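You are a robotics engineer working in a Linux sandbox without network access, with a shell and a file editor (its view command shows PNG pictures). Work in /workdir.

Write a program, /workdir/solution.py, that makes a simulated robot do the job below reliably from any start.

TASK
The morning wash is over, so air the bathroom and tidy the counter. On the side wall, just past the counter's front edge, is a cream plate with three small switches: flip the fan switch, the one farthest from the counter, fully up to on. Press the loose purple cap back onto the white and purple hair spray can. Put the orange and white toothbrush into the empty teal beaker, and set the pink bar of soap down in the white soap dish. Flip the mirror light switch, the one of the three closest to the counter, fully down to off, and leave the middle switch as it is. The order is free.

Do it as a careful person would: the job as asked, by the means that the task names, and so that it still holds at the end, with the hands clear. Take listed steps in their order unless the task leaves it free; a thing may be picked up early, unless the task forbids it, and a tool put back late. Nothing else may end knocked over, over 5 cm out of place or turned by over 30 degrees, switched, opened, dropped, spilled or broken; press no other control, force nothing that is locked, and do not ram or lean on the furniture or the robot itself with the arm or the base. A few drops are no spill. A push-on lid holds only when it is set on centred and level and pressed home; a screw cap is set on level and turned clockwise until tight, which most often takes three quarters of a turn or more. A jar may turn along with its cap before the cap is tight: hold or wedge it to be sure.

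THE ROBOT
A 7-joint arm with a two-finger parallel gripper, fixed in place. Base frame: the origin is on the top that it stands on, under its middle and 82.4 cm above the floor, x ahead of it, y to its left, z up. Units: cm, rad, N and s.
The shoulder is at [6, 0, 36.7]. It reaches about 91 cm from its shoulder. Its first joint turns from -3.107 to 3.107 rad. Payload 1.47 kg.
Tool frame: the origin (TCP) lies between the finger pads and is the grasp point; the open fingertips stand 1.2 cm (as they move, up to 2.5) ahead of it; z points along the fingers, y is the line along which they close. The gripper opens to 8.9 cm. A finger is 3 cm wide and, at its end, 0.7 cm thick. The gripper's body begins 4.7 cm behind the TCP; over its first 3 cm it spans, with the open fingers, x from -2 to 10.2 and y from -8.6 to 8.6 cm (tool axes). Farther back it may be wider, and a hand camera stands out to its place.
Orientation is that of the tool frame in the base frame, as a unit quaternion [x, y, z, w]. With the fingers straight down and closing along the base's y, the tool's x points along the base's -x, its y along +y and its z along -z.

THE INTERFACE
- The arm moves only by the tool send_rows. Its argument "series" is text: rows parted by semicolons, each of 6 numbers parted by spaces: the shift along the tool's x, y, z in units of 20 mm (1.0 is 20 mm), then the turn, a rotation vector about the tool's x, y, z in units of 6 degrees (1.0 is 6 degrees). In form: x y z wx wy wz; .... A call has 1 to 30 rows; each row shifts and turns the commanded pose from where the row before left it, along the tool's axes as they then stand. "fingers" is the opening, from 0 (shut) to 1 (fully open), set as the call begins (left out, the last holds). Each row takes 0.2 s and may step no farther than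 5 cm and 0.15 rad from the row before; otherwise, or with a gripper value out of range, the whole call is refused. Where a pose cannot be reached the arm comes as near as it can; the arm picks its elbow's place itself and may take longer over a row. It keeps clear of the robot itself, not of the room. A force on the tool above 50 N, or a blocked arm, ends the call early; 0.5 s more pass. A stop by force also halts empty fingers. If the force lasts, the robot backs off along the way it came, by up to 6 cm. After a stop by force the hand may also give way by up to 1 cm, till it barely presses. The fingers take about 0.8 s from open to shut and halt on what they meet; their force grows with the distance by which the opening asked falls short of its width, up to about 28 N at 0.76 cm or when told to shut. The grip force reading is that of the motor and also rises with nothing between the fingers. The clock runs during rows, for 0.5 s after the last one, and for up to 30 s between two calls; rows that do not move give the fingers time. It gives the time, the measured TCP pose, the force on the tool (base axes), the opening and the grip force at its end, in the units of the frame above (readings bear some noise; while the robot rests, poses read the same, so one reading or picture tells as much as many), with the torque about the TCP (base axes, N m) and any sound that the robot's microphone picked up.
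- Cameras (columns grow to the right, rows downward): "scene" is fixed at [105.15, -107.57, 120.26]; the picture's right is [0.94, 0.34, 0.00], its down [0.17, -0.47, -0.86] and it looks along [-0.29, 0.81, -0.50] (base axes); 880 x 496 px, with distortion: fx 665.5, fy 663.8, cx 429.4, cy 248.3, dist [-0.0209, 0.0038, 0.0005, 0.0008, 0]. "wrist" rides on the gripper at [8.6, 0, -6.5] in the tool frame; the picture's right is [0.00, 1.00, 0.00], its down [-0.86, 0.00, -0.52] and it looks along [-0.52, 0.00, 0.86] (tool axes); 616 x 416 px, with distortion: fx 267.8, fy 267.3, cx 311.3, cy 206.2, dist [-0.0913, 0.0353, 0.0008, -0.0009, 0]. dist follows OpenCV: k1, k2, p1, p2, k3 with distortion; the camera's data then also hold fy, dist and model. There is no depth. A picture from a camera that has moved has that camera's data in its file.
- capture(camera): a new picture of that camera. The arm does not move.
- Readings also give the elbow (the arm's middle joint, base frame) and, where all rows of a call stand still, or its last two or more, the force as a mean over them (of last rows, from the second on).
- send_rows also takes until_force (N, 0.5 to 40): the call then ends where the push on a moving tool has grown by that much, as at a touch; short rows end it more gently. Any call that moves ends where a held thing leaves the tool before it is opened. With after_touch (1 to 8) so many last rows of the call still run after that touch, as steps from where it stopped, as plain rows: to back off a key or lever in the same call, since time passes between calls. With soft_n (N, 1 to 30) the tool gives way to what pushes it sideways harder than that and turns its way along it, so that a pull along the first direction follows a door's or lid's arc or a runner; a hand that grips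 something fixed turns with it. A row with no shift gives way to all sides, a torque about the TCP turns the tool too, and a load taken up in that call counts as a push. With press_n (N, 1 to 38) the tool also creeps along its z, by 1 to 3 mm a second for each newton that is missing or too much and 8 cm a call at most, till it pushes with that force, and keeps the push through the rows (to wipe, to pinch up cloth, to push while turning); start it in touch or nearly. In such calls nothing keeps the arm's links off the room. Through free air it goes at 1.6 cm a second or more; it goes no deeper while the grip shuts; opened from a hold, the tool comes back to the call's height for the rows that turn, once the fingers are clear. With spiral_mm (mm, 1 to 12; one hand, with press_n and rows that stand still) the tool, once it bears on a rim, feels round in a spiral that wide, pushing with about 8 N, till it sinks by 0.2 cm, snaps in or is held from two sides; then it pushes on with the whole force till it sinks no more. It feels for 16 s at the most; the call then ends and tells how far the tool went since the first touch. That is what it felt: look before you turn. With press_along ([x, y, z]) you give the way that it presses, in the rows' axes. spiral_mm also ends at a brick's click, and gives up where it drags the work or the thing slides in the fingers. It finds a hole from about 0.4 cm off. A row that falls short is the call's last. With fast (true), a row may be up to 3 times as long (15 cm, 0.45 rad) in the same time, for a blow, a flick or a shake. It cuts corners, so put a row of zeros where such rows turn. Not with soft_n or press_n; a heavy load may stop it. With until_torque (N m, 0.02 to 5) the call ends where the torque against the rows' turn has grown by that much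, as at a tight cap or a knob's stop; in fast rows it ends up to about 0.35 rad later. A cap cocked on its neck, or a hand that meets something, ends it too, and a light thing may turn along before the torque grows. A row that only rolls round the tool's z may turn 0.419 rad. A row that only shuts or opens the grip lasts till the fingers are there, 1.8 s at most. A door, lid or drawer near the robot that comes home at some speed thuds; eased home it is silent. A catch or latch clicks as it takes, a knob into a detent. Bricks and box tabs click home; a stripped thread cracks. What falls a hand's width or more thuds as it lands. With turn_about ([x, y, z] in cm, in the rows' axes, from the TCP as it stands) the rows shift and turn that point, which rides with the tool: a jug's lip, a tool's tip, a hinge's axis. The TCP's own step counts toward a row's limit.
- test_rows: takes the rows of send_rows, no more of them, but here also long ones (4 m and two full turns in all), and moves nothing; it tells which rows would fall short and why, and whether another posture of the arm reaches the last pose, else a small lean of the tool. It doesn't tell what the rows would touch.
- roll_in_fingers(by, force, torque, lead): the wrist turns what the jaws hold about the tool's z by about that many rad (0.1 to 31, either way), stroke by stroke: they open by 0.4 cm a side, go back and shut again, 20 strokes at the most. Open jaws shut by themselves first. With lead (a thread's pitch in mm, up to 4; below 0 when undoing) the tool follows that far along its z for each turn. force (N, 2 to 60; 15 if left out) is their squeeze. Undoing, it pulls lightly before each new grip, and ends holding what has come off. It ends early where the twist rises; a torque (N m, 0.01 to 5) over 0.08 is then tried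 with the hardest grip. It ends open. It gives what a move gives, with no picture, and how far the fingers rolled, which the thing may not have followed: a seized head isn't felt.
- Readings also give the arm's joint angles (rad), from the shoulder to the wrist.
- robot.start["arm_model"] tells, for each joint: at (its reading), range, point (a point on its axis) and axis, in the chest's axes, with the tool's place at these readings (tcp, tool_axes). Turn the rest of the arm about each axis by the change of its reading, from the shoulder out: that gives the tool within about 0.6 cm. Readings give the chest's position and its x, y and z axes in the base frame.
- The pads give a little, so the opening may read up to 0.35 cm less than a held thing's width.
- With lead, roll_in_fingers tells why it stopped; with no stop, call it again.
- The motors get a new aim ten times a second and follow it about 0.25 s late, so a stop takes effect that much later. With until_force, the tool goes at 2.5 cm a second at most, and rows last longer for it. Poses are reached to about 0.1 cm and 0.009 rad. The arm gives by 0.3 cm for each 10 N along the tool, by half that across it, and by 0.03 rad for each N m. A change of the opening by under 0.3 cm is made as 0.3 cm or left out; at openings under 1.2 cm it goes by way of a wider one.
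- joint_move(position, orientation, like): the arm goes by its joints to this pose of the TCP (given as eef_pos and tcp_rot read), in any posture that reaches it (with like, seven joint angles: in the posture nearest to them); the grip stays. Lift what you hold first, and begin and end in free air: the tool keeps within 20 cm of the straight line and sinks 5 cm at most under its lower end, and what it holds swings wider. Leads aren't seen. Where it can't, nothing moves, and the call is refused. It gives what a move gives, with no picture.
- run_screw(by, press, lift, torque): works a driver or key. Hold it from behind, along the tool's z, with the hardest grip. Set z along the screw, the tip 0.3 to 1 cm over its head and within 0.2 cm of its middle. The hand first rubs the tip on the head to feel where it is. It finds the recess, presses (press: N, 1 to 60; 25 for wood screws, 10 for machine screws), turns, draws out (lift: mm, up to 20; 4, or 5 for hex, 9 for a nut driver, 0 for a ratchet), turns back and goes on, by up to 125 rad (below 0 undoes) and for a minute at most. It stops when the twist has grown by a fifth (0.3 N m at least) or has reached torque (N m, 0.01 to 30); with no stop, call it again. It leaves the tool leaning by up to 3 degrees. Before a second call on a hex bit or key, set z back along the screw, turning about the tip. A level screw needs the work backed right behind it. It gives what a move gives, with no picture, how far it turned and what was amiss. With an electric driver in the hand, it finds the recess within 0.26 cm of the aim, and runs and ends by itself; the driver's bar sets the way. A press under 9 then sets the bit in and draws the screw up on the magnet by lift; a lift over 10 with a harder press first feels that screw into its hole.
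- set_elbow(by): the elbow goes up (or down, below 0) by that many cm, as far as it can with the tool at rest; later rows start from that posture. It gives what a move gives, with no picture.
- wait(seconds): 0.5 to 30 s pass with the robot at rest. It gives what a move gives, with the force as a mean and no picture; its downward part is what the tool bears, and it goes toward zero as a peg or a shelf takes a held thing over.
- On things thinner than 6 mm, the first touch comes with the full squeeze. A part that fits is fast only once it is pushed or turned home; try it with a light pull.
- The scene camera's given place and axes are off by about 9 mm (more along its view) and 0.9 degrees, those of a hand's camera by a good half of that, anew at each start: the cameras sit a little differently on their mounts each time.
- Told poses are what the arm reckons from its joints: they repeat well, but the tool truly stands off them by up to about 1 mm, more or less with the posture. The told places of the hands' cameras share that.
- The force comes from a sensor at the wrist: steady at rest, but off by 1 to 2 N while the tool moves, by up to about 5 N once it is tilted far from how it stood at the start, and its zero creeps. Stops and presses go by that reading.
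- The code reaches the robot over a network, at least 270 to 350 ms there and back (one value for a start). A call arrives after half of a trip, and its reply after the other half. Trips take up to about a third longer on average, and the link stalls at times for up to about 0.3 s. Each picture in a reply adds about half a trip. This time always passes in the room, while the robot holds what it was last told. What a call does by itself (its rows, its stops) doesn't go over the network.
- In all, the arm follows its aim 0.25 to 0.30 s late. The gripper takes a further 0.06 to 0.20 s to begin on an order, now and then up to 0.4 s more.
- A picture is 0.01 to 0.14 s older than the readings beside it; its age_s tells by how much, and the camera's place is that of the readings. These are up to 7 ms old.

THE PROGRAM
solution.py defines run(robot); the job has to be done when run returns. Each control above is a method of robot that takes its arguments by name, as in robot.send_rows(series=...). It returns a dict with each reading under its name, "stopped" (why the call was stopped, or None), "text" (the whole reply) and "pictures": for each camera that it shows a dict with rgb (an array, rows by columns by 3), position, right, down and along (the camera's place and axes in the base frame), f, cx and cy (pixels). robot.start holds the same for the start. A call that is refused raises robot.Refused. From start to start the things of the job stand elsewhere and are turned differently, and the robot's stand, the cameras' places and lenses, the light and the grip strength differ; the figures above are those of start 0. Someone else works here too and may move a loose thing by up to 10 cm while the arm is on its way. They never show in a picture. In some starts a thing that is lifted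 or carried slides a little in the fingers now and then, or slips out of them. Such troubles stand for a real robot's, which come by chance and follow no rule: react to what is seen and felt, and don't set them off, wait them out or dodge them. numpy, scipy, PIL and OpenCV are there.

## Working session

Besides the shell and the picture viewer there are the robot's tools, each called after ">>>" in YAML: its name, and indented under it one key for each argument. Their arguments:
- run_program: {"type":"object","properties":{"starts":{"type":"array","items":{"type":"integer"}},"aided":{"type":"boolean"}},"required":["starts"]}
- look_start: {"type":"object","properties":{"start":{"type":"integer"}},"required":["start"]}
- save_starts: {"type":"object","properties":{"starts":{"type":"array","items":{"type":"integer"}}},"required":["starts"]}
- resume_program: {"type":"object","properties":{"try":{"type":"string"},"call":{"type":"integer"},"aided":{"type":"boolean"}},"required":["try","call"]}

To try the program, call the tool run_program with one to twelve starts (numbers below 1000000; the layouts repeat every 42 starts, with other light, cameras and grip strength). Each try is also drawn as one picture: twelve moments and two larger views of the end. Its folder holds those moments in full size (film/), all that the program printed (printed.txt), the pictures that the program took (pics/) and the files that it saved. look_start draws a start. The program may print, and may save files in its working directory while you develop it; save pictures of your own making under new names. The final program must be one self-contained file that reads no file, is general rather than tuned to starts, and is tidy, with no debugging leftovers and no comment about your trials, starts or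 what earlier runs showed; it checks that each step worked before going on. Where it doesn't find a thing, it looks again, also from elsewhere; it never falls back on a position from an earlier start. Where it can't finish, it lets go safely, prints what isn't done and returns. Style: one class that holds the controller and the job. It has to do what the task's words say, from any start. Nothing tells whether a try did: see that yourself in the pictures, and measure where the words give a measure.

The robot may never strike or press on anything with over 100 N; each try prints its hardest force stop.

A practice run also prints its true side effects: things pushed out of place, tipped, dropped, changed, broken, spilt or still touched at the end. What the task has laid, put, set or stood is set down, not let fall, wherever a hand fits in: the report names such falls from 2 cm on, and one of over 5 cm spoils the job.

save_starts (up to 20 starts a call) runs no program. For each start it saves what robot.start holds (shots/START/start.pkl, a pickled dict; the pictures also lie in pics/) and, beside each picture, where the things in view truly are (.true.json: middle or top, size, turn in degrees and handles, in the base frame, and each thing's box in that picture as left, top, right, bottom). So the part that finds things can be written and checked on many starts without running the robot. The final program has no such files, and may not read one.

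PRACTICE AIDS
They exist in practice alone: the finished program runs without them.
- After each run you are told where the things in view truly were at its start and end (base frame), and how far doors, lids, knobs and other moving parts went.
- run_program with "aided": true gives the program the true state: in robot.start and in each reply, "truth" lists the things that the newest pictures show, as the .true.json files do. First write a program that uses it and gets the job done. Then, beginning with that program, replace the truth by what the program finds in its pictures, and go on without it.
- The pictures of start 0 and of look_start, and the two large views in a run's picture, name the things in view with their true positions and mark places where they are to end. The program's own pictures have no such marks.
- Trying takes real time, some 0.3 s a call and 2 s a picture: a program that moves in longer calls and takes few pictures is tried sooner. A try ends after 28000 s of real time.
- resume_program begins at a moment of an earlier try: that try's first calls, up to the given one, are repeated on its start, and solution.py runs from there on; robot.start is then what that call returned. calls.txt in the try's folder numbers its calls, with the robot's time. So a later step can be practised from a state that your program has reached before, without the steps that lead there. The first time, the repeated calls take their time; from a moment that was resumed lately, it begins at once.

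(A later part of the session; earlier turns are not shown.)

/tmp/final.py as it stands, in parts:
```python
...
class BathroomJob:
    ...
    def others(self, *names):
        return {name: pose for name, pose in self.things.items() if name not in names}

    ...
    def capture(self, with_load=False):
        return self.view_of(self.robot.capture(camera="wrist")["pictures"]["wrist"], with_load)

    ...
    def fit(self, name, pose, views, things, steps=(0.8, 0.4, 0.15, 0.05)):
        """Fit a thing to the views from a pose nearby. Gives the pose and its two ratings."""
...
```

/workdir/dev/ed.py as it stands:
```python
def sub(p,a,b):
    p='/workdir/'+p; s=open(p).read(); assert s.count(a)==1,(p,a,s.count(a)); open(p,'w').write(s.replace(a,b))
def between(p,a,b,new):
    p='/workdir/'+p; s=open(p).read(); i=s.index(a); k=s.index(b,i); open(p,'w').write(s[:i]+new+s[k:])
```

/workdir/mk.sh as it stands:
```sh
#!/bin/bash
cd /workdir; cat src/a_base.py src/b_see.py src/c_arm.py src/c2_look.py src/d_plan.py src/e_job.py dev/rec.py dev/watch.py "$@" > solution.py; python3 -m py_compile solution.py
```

```bash
cd /workdir && cat src/d_plan.py src/e_job.py
```

```text
    # ---- Choosing grips and places ----

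    @staticmethod
    def holds(name):
        """The tool poses, in the thing's frame, that grip it, and how much each is to be avoided."""
        if name == "cap":
            tilt, height = grid(np.radians(np.arange(-20, 61, 5)), (4.0, 4.7))
            return (np.outer(height, UP), pointing(0 * tilt, tilt)), 0.5 * tilt ** 2 + 0.6 * (height - 4.0)
        if name == "fallen cap":
            tilt = np.radians(np.arange(-180, 180, 10))
            R = np.vstack([pointing(0 * tilt, tilt), pointing(0, -np.pi / 2) @ spin(2, [np.pi / 2, -np.pi / 2])])
            return (np.outer(SIZE["cap"][2] / 2 - 0.9 * R[:, 2, 2], UP) - R[:, :, 2], R), np.zeros(len(R))
        if name == "beaker":
            tilt = np.radians(np.arange(-15, 61, 15))
            return (np.outer(9.3 + 0 * tilt, UP), pointing(0 * tilt, tilt)), 0.5 * tilt ** 2
        if name == "soap":
            along, side, tilt = grid((0.0,), (0.0,), np.radians(np.arange(-30, 49, 6)))
            lowest, gap, inset, avoid = 0.55 - 0.4 * abs(tilt), 5.5, 0.9, 1.5 * tilt ** 2
        else:
            along, side, tilt = grid((-5, -2.5, 0, 3, 4, 5), (0, np.pi), np.radians((-30, -20, 0, 20, 30, 40, 50)))
            lowest, gap, inset, avoid = 0.0, 1.0, 0.5, 0.5 * tilt ** 2 + 0.3 * (along == 3)
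        R = pointing(side, tilt)
        # The spot of the pads that is to meet the thing lies toward the corner that hangs lowest.
        spot = np.outer(np.clip(4 * tilt, -1, 1), [inset - 1.5, 0, 0]) + (fingertip(gap) - inset) * UP
        x = along - (R @ spot[..., None])[:, 0, 0]
        return (np.c_[x, 0 * x, lowest + fingertip(gap) * np.cos(tilt) + 1.5 * abs(np.sin(tilt))], R), avoid

    @staticmethod
    def alike(name, pose):
        """The poses that leave a thing looking as it does in this one."""
        yaw = np.arange(0, 2 * np.pi, np.pi / 18 if name in ROUND else 2 * np.pi if name == "brush" else np.pi)
        return np.tile(pose[0], (len(yaw), 1)), pose[1] @ spin(2, yaw)

    @staticmethod
    def nearest_alike(name, pose, wanted):
        """The pose that looks like this one and is turned most nearly as wanted."""
        R = pose[1].T @ wanted
        yaw = np.arctan2(R[1, 0] - R[0, 1], R[0, 0] + R[1, 1])
        yaw = yaw if name in ROUND else 0 if name == "brush" else np.pi * np.round(yaw / np.pi)
        return pose[0], pose[1] @ spin(2, yaw)

    def homes(self, name, things):
        """The poses in which a thing is put away."""
        if name == "cap":
            return self.alike(name, raised(things["can"], CAP_SEAT))
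        if name == "soap":
            return self.alike(name, raised(things["dish"], DISH_FLOOR))
        lean, yaw = grid((-0.2, 0.0, 0.2), np.arange(18) * np.pi / 9)
        R = spin(2, yaw) @ spin(1, lean - np.pi / 2)
        foot = things["beaker"][0] + BEAKER_FLOOR * UP - 4 * R[:, :, 0] * FLAT
        return foot + R @ [SIZE["brush"][0], 0, -0.5], R

    def handling(self, name, things, poses, holds, home=False):
        """How hard it is to take or leave a thing with each of the holds (rows) at each of the poses (columns)."""
        around = {other: pose for other, pose in things.items() if other != name}
        beside = {other: pose for other, pose in around.items() if not home or other != HOME[name]}
        h, i = grid(np.arange(len(holds[0])), np.arange(len(poses[0])))
        tools = compose(picked(poses, i), picked(holds, h))
        cost = self.effort(tools, (RELEASE_GAP if home else APPROACH_GAP)[name], around if name == "brush" else beside,
                           CRUISE - CAP_SEAT * (home and name == "cap"))
        cost[abs(tools[1][:, 2, 1]) > 0.05] = np.inf
        return (cost + 0.5 * (1 + tools[1][:, 2, 2]) ** 2).reshape(len(holds[0]), -1)

    def homing(self, name, things):
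        """For each hold, how hard it is to put the thing away with it."""
        holds, cost = self.holds(name)
        if name == "brush":
            cost = np.where(holds[0][:, 0] + 1.8 * holds[1][:, 0, 2] > 2.2, cost, np.inf)
        ok = np.isfinite(cost)
        cost[ok] += self.handling(name, things, self.homes(name, things), picked(holds, ok), True).min(1)
        return cost

    def picking(self, name, things):
        """For each hold, how hard it is to take the thing with it, and the thing's pose that goes with that."""
        starts = self.alike(name, things[name])
        cost = self.handling(name, things, starts, self.holds(kind_of(name, things[name]))[0])
        if self.clearance(*stacked([things[name]]), thing_balls(name), {}, floor=False)[0] < -0.2:
            cost += np.inf
        return cost.min(1), picked(starts, cost.argmin(1))

    def fits(self, name, poses, things):
        """The room that a thing has in each pose on the counter: from the others, and from the counter's edge."""
        around = {other: pose for other, pose in things.items() if other != name}
        from_edge = (poses[0] - self.room[0]) @ self.room[1][:, 1] - COUNTER_EDGE
        return np.minimum(self.clearance(*poses, thing_balls(name), around, floor=False), from_edge - 3.5)

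    def free_spots(self, name, any_way_up=False):
        """Poses in which a thing could be laid down, at the few most open spots of the counter."""
        x, y = grid(np.arange(-80, -5, 2.0), np.arange(COUNTER_EDGE + 6, 41, 2.0))
        p = self.room[0] + np.c_[x, y, 0 * x] @ self.room[1].T
        radius = np.linalg.norm((p - SHOULDER) * FLAT, axis=1)
        worth = (np.minimum(self.distance(p + UP, self.others(name)), 7) + np.minimum(y - COUNTER_EDGE, 12) / 2
                 + np.minimum(self.distance(p + 9 * UP, self.others(name)), 13) - abs(radius - 48) / 6)
        unseen = [(place, 20) for other, place in self.last_seen.items() if other not in (name, *self.things)]
        for place, berth in unseen + [(pose[0] * FLAT, 10) for pose in self.balked]:
            worth -= np.clip(berth - np.linalg.norm(p - place, axis=1), 0, None)
        spots = []
        for _ in range(3):
            spots.append(p[worth.argmax()])
            worth[np.linalg.norm(p - spots[-1], axis=1) < 9] = -np.inf
        i, yaw, tip = grid(np.arange(3), np.arange(18) * np.pi / 9, np.arange(4 if any_way_up else 1))
        poses = resting(name, np.array(spots)[i], yaw, tip)
        room = self.fits(name, poses, self.things)
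        if room.max() <= 1.2:
            raise Setback(f"there is no free spot for the {name}")
        return picked(poses, room > 1.2)

    def shifts(self, name):
        """The poses to which a thing can be shifted along the counter; one that is to stay keeps near its origin."""
        start = self.things[name]
        length, angle = grid((5, 8, 12, 17) if name in HOME else (NUDGE,), np.arange(32) * np.pi / 16)
        steps = length[:, None] * spin(2, angle)[:, :, 0]
        if name not in HOME:
            steps += self.origins.get(name, start[0]) - start[0]
        R = np.tile(start[1], (len(steps), 1, 1))
        room = np.min([self.fits(name, (start[0] + share * steps, R), self.things) for share in (0.35, 0.7, 1)], 0)
        ok = room > min(0.6, self.fits(name, stacked([start]), self.things)[0])
        return list(zip(start[0] + steps[ok], R[ok]))

    def pushing(self, name, goal):
        """How hard it is to bring a flat thing to the goal with the shut fingers, and their pose in its frame.

        They go behind the slippery soap, and onto the floor of the dish.
        """
        start, inside = self.things[name], name == "dish"
        way = unit((goal[0] - start[0]) @ start[1])
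        behind, yaw, tilt = grid((0.0, -1.2) if inside else np.arange(4.5, 11), np.arange(12) * np.pi / 6,
                                 (0, 0.35, 0.7, 0.95, -0.35, -0.7, -0.95))
        R = pointing(np.arctan2(way[1], way[0]) + yaw, tilt)
        p = -behind[:, None] * way - R[:, :, 2] * (fingertip(0) - 0.8)
        p[:, 2] = (DISH_FLOOR if inside else 0.4) + fingertip(0) * np.cos(tilt) + 1.5 * abs(np.sin(tilt))
        cost = 0.1 * abs(behind) + 0.5 * tilt ** 2 + (not inside) * (abs(np.sin(2 * yaw)) + 0.5 * np.cos(yaw) ** 2)
        cost += self.effort(compose(start, (p, R)), 0, self.others(name) if inside else self.things, CRUISE)
        cost += self.effort(compose(goal, (p + 2 * way * (not inside), R)), 0, self.others(name), CRUISE)
        return cost.min() / 2, picked((p, R), cost.argmin())

    def righting(self, holds):
        """For each hold on a fallen cap, how hard it is to get it upright, and the pose to lay it down in first.

        Each move takes it across or end to end, and turns it over by a quarter at the most.
        """
        spots = self.free_spots("cap", any_way_up=True)
        there = self.handling("cap", self.things, spots, holds)
        to_go = np.where(spots[1][:, 2, 2] > 0.9, 0, np.inf)
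        for _ in range(2):
            to_go = np.minimum(to_go, 4 + (there + (there + to_go).min(1)[:, None]).min(0))
        return (there + to_go).min(1), picked(spots, (there + to_go).argmin(1))

    def plan(self, name):
        """The next move toward putting a thing away, as (what to do, to which thing, its pose, the hold, the goal).

        Where the thing or its home is hemmed in, the move only makes room.
        """
        fallen = kind_of(name, self.things[name]) != name
        holds, avoid = self.holds(kind_of(name, self.things[name]))
        picking, starts = self.picking(name, self.things)
        homing, goals = self.righting(holds) if fallen else (self.homing(name, self.things), None)
        h = (picking + homing).argmin()
        cost, best = picking[h] + homing[h], (self.put_home, name, picked(starts, h), picked(holds, h))
        if fallen:
            best = self.lay_down, *best[1:], picked(goals, h)
        elif cost > 6 and np.isfinite(picking.min()) and np.isfinite(homing.min()):
            spots = self.free_spots(name)
            there = self.handling(name, self.things, spots, holds)
            total = (picking + avoid)[:, None] + there + (there + homing[:, None]).min(0) + 1
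            if total.min() < cost:
                h, s = np.unravel_index(total.argmin(), total.shape)
                cost, best = total.min(), (self.lay_down, name, picked(starts, h), picked(holds, h), picked(spots, s))
        for other in ("soap", "dish") if name == "soap" else ("beaker",):
            if cost < 9 or other not in self.things:
                continue
            options = []
            for goal in self.shifts(other):
                things = {**self.things, other: goal}
                after = self.picking(name, things)[0] + (self.homing(name, things) if other == "dish" else homing)
                options.append((after.min() + 0.015 * ((goal[0] - self.things[other][0]) ** 2).sum() + 2, goal))
            for after, goal in sorted(options, key=lambda option: option[0]):
                if after < cost:
                    extra, move = self.shifting(other, goal)
                    if after + extra < cost:
                        cost, best = after + extra, move
        self.note("plan", name, best[0].__name__, best[1], cost)
        if not np.isfinite(cost):
            raise Setback(f"the hand has no room to bring the {name} to the {HOME[name]}")
        return best

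    def shifting(self, name, goal):
        """How hard it is to shift a thing along the counter to the goal, and the move that does it."""
        if name not in ROUND:
            cost, hold = self.pushing(name, goal)
            return cost, (self.push, name, self.things[name], hold, goal)
        holds, avoid = self.holds(name)
        starts, goals = self.alike(name, self.things[name]), self.alike(name, goal)
        cost = avoid[:, None] + sum(self.handling(name, self.things, poses, holds) for poses in (starts, goals))
        h, i = np.unravel_index(cost.argmin(), cost.shape)
        return cost.min() / 2, (self.slide, name, picked(starts, i), picked(holds, h), picked(goals, i))

    # ---- Taking and setting down ----

    def check_plan(self, planned):
        """Look, and make sure that no thing stands clearly elsewhere than was planned for."""
        self.look()
        for name, (p, R) in planned.items():
            now = self.nearest_alike(name, self.things[name], R) if name in self.things else None
            if now is None or np.linalg.norm(now[0] - p) > 1.0 or np.linalg.norm(turn_between(R, now[1])) > 0.2:
                raise Setback(f"the {name} is no longer where it was")

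    def come_down(self, name, start, hold):
        """Bring the tool to just over its hold on a thing, looking on the way down. Gives the thing's pose."""
        planned = dict(self.things)
        self.travel(raised(compose(start, hold), CRUISE))
        for height in (9.0, 4.0, 1.0):
            self.check_plan(planned)
            start = self.nearest_alike(name, self.things[name], start[1])
            p, R = raised(compose(start, hold), height)
            self.move((p * FLAT + self.tool[0][2] * UP, R), (p, R))
        return start

    def touch_down(self, pose, touch=3.0):
        """Go down to a pose, and a little beyond, till something bears the tool. Gives how far over it that was."""
        if self.tool[0][2] < pose[0][2] + 1.4 or not self.glide(raised(pose, 1.2), pace=0.4, touch=touch + 1):
            self.glide(raised(pose, -1.2), pace=0.12, touch=touch)
        return self.tool[0][2] - pose[0][2]

    def take(self, name, start, hold):
        self.set_gap(APPROACH_GAP[name])
        start = self.come_down(name, start, hold)
        if name != "brush":
            self.move(compose(start, hold))
        elif abs(self.note("touch", self.touch_down(compose(start, hold)))) > 0.6:
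            self.balked.append(self.tool)
            raise Setback("the fingers did not get down to the counter beside the brush")
        self.set_gap(0)
        self.note("gap", self.gap)
        if not HELD_GAP[name][0] < self.gap < HELD_GAP[name][1]:
            self.balked.append(self.tool)
            self.set_gap(APPROACH_GAP[name])
            raise Setback(f"the fingers missed the {name}")
        self.held = name
        del self.things[name]
        self.grip = np.where([1, 0, 1], compose(invert(self.tool), start)[0], invert(hold)[0]), hold[1].T

    def tool_for(self, goal):
        """The tool's pose that puts the held thing at the goal."""
        return compose(goal, invert(self.grip))

    def let_go(self):
        """Open the fingers a little, leave the thing where it is and rise."""
        name, self.held = self.held, None
        self.things[name] = compose(self.tool, self.grip)
        self.set_gap(RELEASE_GAP[name])
        if name == "brush" and self.things[name][1][2, 0] > 0.7:
            p, R = self.tool
            self.glide((p - 4.5 * R[:, 2] + 2 * UP, R), pace=0.5, touch=6)
        self.rise()

    def leave_in_dish(self, load):
        """Let the soap go in the dish, whose sloping walls leave the fingers little room to open.

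        load is the upward force on the tool as it carried the soap. Unless that grows, the soap or the dish clings
        to the fingers: then they go back down, shut, and open a little higher.
        """
        down, self.held = self.tool, None
        self.things["soap"] = compose(down, self.grip)
        self.set_gap(RELEASE_GAP["soap"])
        for height in (0.7, 1.2):
            self.glide(raised(self.tool, 1.6), pace=0.3)
            if self.note("relief", self.rest(1.5)[2] - load) > 0.15:
                break
            self.touch_down(down)
            self.set_gap(0)
            self.glide(raised(down, height), pace=0.2)
            self.set_gap(RELEASE_GAP["soap"] + 0.15)
        self.rise()

    def set_down(self, goal):
        """Carry the held thing to a pose on the bare counter and leave it there."""
        planned = dict(self.things)
        self.travel(raised(self.tool_for(goal), CRUISE))
        for height in (9.0, 3.0):
            self.check_plan(planned)
            self.move(raised(self.tool_for(goal), height))
        if self.note("down", self.touch_down(self.tool_for(goal))) > 2.5:
            raise Setback(f"the {self.held} met something over the counter")
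        self.let_go()

    def free_hand(self):
        """Lay whatever the hand holds on a free spot of the counter."""
        if self.held:
            spots = self.free_spots(self.held, any_way_up=self.held == "cap")
            cost = self.handling(self.held, self.things, spots, stacked([invert(self.grip)]))[0]
            cost -= 30 * spots[1][:, 2, 2]
            if not np.isfinite(cost).any():
                raise Setback(f"there is no spot to lay the {self.held} down")
            self.set_down(picked(spots, cost.argmin()))

    # ---- The moves that a plan is made of ----

    def lay_down(self, name, start, hold, goal):
        self.take(name, start, hold)
        self.set_down(goal)

    def slide(self, name, start, hold, goal):
        self.take(name, start, hold)
        self.origins.setdefault(name, start[0])
        self.move(raised(self.tool, 0.5), raised(self.tool_for(goal), 0.5), pace=0.3, touch=10)
        self.touch_down(self.tool_for(goal))
        self.let_go()

    def push(self, name, start, hold, goal):
        self.set_gap(0)
        pose, shift = compose(self.come_down(name, start, hold), hold), goal[0] - start[0]
        if name == "dish":
            self.touch_down(pose)
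            self.origins.setdefault(name, start[0])
            # The fingers may slide over its floor, as far as its wall, before the dish comes along.
            for _ in range(3):
                self.bear_down((self.tool[0] + shift, self.tool[1]))
                seen, quality, share = self.fit(name, (goal[0] - shift / 3, goal[1]), [self.capture()], self.others(name))
                shift = goal[0] - seen[0]
                self.note("dragged", quality, share, shift)
                if quality < SEEN or share < 0.3 or np.linalg.norm(shift) < 0.5:
                    break
        else:
            self.move(pose)
            p, R = self.tool
            slack = self.clearance(*stacked([self.tool]), finger_balls(0), {name: self.things[name]}, floor=False)[0]
            self.glide((p + shift + slack * unit(shift), R), pace=0.4, touch=6)
            self.glide((self.tool[0] - unit(shift), R), pace=0.4, touch=6)
        self.things[name] = goal
        self.rise()

    def put_home(self, name, start, hold):
        self.take(name, start, hold)
        for tries_left in (2, 1, 0):
            try:
                load = self.bring_home(name)
                break
            except Setback as setback:
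                self.note("again", str(setback))
                if self.held and tries_left and self.find(HOME[name]):
                    self.find_missing()
                if not self.held or not tries_left or HOME[name] not in self.things:
                    raise
        if name == "cap":
            self.press_cap(load)
        if name == "soap":
            self.leave_in_dish(load)
        else:
            self.let_go()

    def bring_home(self, name):
        """Carry the held thing over its home and lower it till the home bears it.

        Gives the upward force on the tool as it was just before.
        """
        planned, home = dict(self.things), HOME[name]
        cost = self.handling(name, planned, self.homes(name, planned), stacked([invert(self.grip)]), True)[0]
        if not np.isfinite(cost.min()):
            raise Setback(f"the {name} can't be brought to the {home} as it is held")

        def over_home(height):
            return raised(self.tool_for(picked(self.homes(name, self.things), cost.argmin())), height)

        self.travel(over_home(CRUISE - CAP_SEAT * (name == "cap")))
        for height in {"cap": (4.5, 4.5), "soap": (9.0, 4.0, 4.0), "brush": (11.5, 11.5)}[name]:
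            self.check_plan(planned)
            self.move(over_home(self.tool[0][2] - over_home(0)[0][2]), over_home(height))
        load = self.rest(1.5)[2]
        # A thing that has slid down in the fingers comes to rest that much earlier. Only the cap has no room for doubt.
        sag = self.sag() if name == "cap" else {"soap": 1.4, "brush": 3.0}[name]
        off = self.seat_cap(over_home(0), sag) if name == "cap" else self.touch_down(over_home(0), 2.5)
        if not -0.6 < self.note("off", off) < sag + 0.95:
            raise Setback(f"the {name} did not come to rest in its place")
        if name == "brush":
            self.check_beaker(off)
        return load

    def seat_cap(self, pose, sag):
        """Lower the cap over the can's top. Gives how far over the pose it comes to rest.

        Where its rim lands on the can instead and doesn't slide on under a light push, the torque tells on which
        side it bears, and the cap is moved that way.
        """
        for _ in range(7):
            force, torque = self.rest(1.0), np.array(self.reading["wrist_torque"])
            off = self.touch_down(pose, 2.5)
            if not 0.95 < off - sag < 4:
                break
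            push = self.bear_down(*[self.tool] * 8) - force
            if self.tool[0][2] < pose[0][2] + off - 0.3:
                pose = self.tool[0] * FLAT + pose[0][2] * UP, pose[1]
                self.glide(raised(self.tool, 0.3), pace=0.3)
                continue
            rim = self.tool[1] @ self.grip[0]
            twist = 100 * (np.array(self.reading["wrist_torque"]) - torque) - np.cross(rim, push)
            self.note("rim", off, np.cross(UP, twist))
            pose = pose[0] + unit(np.cross(UP, twist)) * (0.3 if off - sag < 2.6 else 0.7), pose[1]
            self.glide(raised(self.tool, 1.0), pace=0.3)
            self.move(raised(pose, off + 1.0), pace=0.2)
        return off

    def press_cap(self, load):
        """Press the cap home; once it is fast, the can comes along when the cap is lifted a little."""
        for push in (16, 23, 30):
            self.glide(raised(self.tool, -3), pace=0.15, touch=push)
            self.glide(raised(self.tool, 1.2), pace=0.2)
            self.cap_locked = self.note("weight", load - self.rest(1.5)[2]) > 0.55
            self.touch_down(raised(self.tool, -0.6), 2.5)
            if self.cap_locked:
                return
        raise Setback("the cap did not lock on the can")

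    # ---- The switches ----

    def lever_push(self, lever, way):
        """The tool's pose that has the shut fingers' edge on a level with the lever's pivot; None if out of reach."""
        origin, axes = self.room
        spot = origin + axes @ [-1.5, SWITCH_PITCH * lever, self.switch_height]
        yaw, pitch = grid(np.linspace(0, 1, 6), np.linspace(0, 0.32, 5))
        R = pointing(heading(axes) + yaw * wrap(bearing(spot) - heading(axes)), np.pi / 2 - pitch)
        p = spot - R @ [1.5 * way, 0, fingertip(0)]
        corners = np.array([(x, y, fingertip(0)) for x in (-1.5, 1.5) for y in (-0.7, 0.7)])
        room = -((p[:, None] + corners @ R.transpose(0, 2, 1) - origin) @ axes[:, 0]).max(1)
        cost = postures(p + 2 * UP, R, 121)[1] + postures(p - 2 * UP, R, 121)[1] - 4 * room
        return picked((p, R), cost.argmin()) if np.isfinite(cost.min()) else None

    def push_lever(self, pose, way):
        back = -unit(pose[1][:, 2] * FLAT)
        p, R = raised(pose, -1.9 * way)
        self.set_gap(0)
        self.travel((p + 8 * back, R))
        self.move((p + 2.5 * back, R))
        self.glide((p, R), pace=0.3, touch=8)
        self.glide(raised(pose, 0.3 * way), pace=0.12, touch=8)
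        p = self.tool[0] - 0.3 * way * UP
        self.glide((p + 4 * back, R), pace=0.6)
        self.glide((p + 14 * back, R))

    def graze_lever(self, lever, way, aside):
        """Flip a lever that only the outer corner of a fingertip reaches, with the arm at full stretch."""
        origin, axes = self.room
        self.set_gap(5.2)
        corner = np.array([-1.5, self.gap / 2 + 0.6, fingertip(self.gap)])
        off_axis = corner * FLAT
        line = unit((HAND[2] + corner[2]) * UP + unit(off_axis) * (np.linalg.norm(off_axis) - HAND[0]))
        toward = unit((origin + axes @ [-2.05, SWITCH_PITCH * lever + aside, 0] - SHOULDER) * FLAT)

        def stretched(height, distance):
            rise = self.switch_height + way * height - SHOULDER[2]
            ray = toward * np.sqrt(distance ** 2 - rise ** 2) + rise * UP
            R = frame(ray, UP - axes[:, 1]) @ frame(line, np.array([1.0, 0, 0])).T
            return SHOULDER + ray - R @ corner, R

        self.travel(stretched(-2.0, 86))
        self.glide(*[stretched(-2.0, d) for d in (90, 92, 93, 93.6)], pace=0.6)
        for _ in range(5):
            self.glide(stretched(-2.0, FULL_STRETCH + 0.1), pace=0.07)
            if np.linalg.norm(compose(self.tool, (corner, np.eye(3)))[0] - SHOULDER) > FULL_STRETCH - 0.02:
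                break
        self.note("stretch", np.linalg.norm(compose(self.tool, (corner, np.eye(3)))[0] - SHOULDER))
        self.glide(*[stretched(h, FULL_STRETCH + 0.1) for h in np.linspace(-1.9, 0.8, 25)], touch=15)
        self.glide(*[stretched(0.8, d) for d in (93, 90, 84, 76)])

    # ---- The job ----

    def flip(self, lever, way):
        """Flip the lever numbered 1 (nearest the counter) or -1 (farthest from it) up (1) or down (-1)."""
        asides = [0.1, 1.1, 0.6, 0.35, 0.85, 0.6]
        while self.lever_state(lever) != way:
            if not asides:
                raise Setback("the lever did not go over")
            pose, aside = self.lever_push(lever, way), asides.pop()
            if pose is None:
                self.graze_lever(lever, way, aside)
            else:
                self.push_lever(pose, way)

    def is_home(self, name):
        (p, R), home = self.things[name], self.things[HOME[name]]
        along, across, up = abs((p - home[0]) @ home[1])
        if name == "soap":
            return up > 0.5 and along < 1.6 and across < 1.2 and abs(R[:, 0] @ home[1][:, 1]) < 0.35
        return up > 5 and (name != "cap" or self.cap_locked)

    def put_away(self, name):
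        """Bring a thing to its home, making room first where that is needed, and see that it is there."""
        for _ in range(8):
            self.find_missing()
            for needed in (name, HOME[name]):
                if needed not in self.things:
                    self.lost.discard(needed)
                    raise Setback(f"the {needed} is not to be seen")
            if self.is_home(name):
                self.stowed.add(name)
                return
            move, moved, *how = self.plan(name)
            move(moved, *how)
            self.find(moved)
        raise Setback(f"the {name} is not in its place")

    def attempt(self, step, *arguments, tries=6):
        """Do a step, starting it anew after a setback. Gives the last setback if it can't be done."""
        for _ in range(tries):
            try:
                self.free_hand()
                return step(*arguments)
            except Setback as setback:
                trouble = self.note("SETBACK", str(setback))
                with contextlib.suppress(Setback):
                    self.rise()
        return trouble

    def drop_off(self):
        """As a last resort, leave what the hand holds on whatever lies under it."""
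        with contextlib.suppress(Setback):
            if self.held:
                self.glide((self.tool[0] * FLAT, self.tool[1]), pace=0.3, touch=3)
                self.let_go()

    def run(self):
        steps = {"the mirror light is not switched off": (self.flip, 1, -1),
                 "the fan is not switched on": (self.flip, -1, 1),
                 "the soap is not in its dish": (self.put_away, "soap"),
                 "the cap is not on the can": (self.put_away, "cap"),
                 "the toothbrush is not in the beaker": (self.put_away, "brush")}
        lost = self.attempt(self.survey, tries=2)
        troubles = {undone: lost or self.attempt(*step) for undone, step in steps.items()}
        # Once more: the other steps may have made room for one that failed, or a thing may have been disturbed since.
        for undone, step in steps.items():
            if not lost and step[0] == self.put_away:
                troubles[undone] = self.attempt(*step, tries=3)
        if self.attempt(self.rise, tries=2):
            self.drop_off()
        report = [f"Not done: {undone}: {trouble}." for undone, trouble in troubles.items() if trouble]
        print("\n".join(report) or "The job is done.")


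def run(robot):
    BathroomJob(robot).run()
```

```bash
cd /workdir && python3 - <<'E'
import sys; sys.path.insert(0,'dev')
from ed import sub
sub('src/e_job.py','''                seen, quality, share = self.fit(name, (goal[0] - shift / 3, goal[1]), [self.capture()], self.others(name))
''','''                likely = goal[0] - shift / 3, goal[1]
                seen, quality, share = self.fit(name, likely, [self.capture()], self.others(name))
''')
E
python3 dev/strip.py /tmp/final.py; ./mk.sh
```

```text
1463 lines; long: []
```

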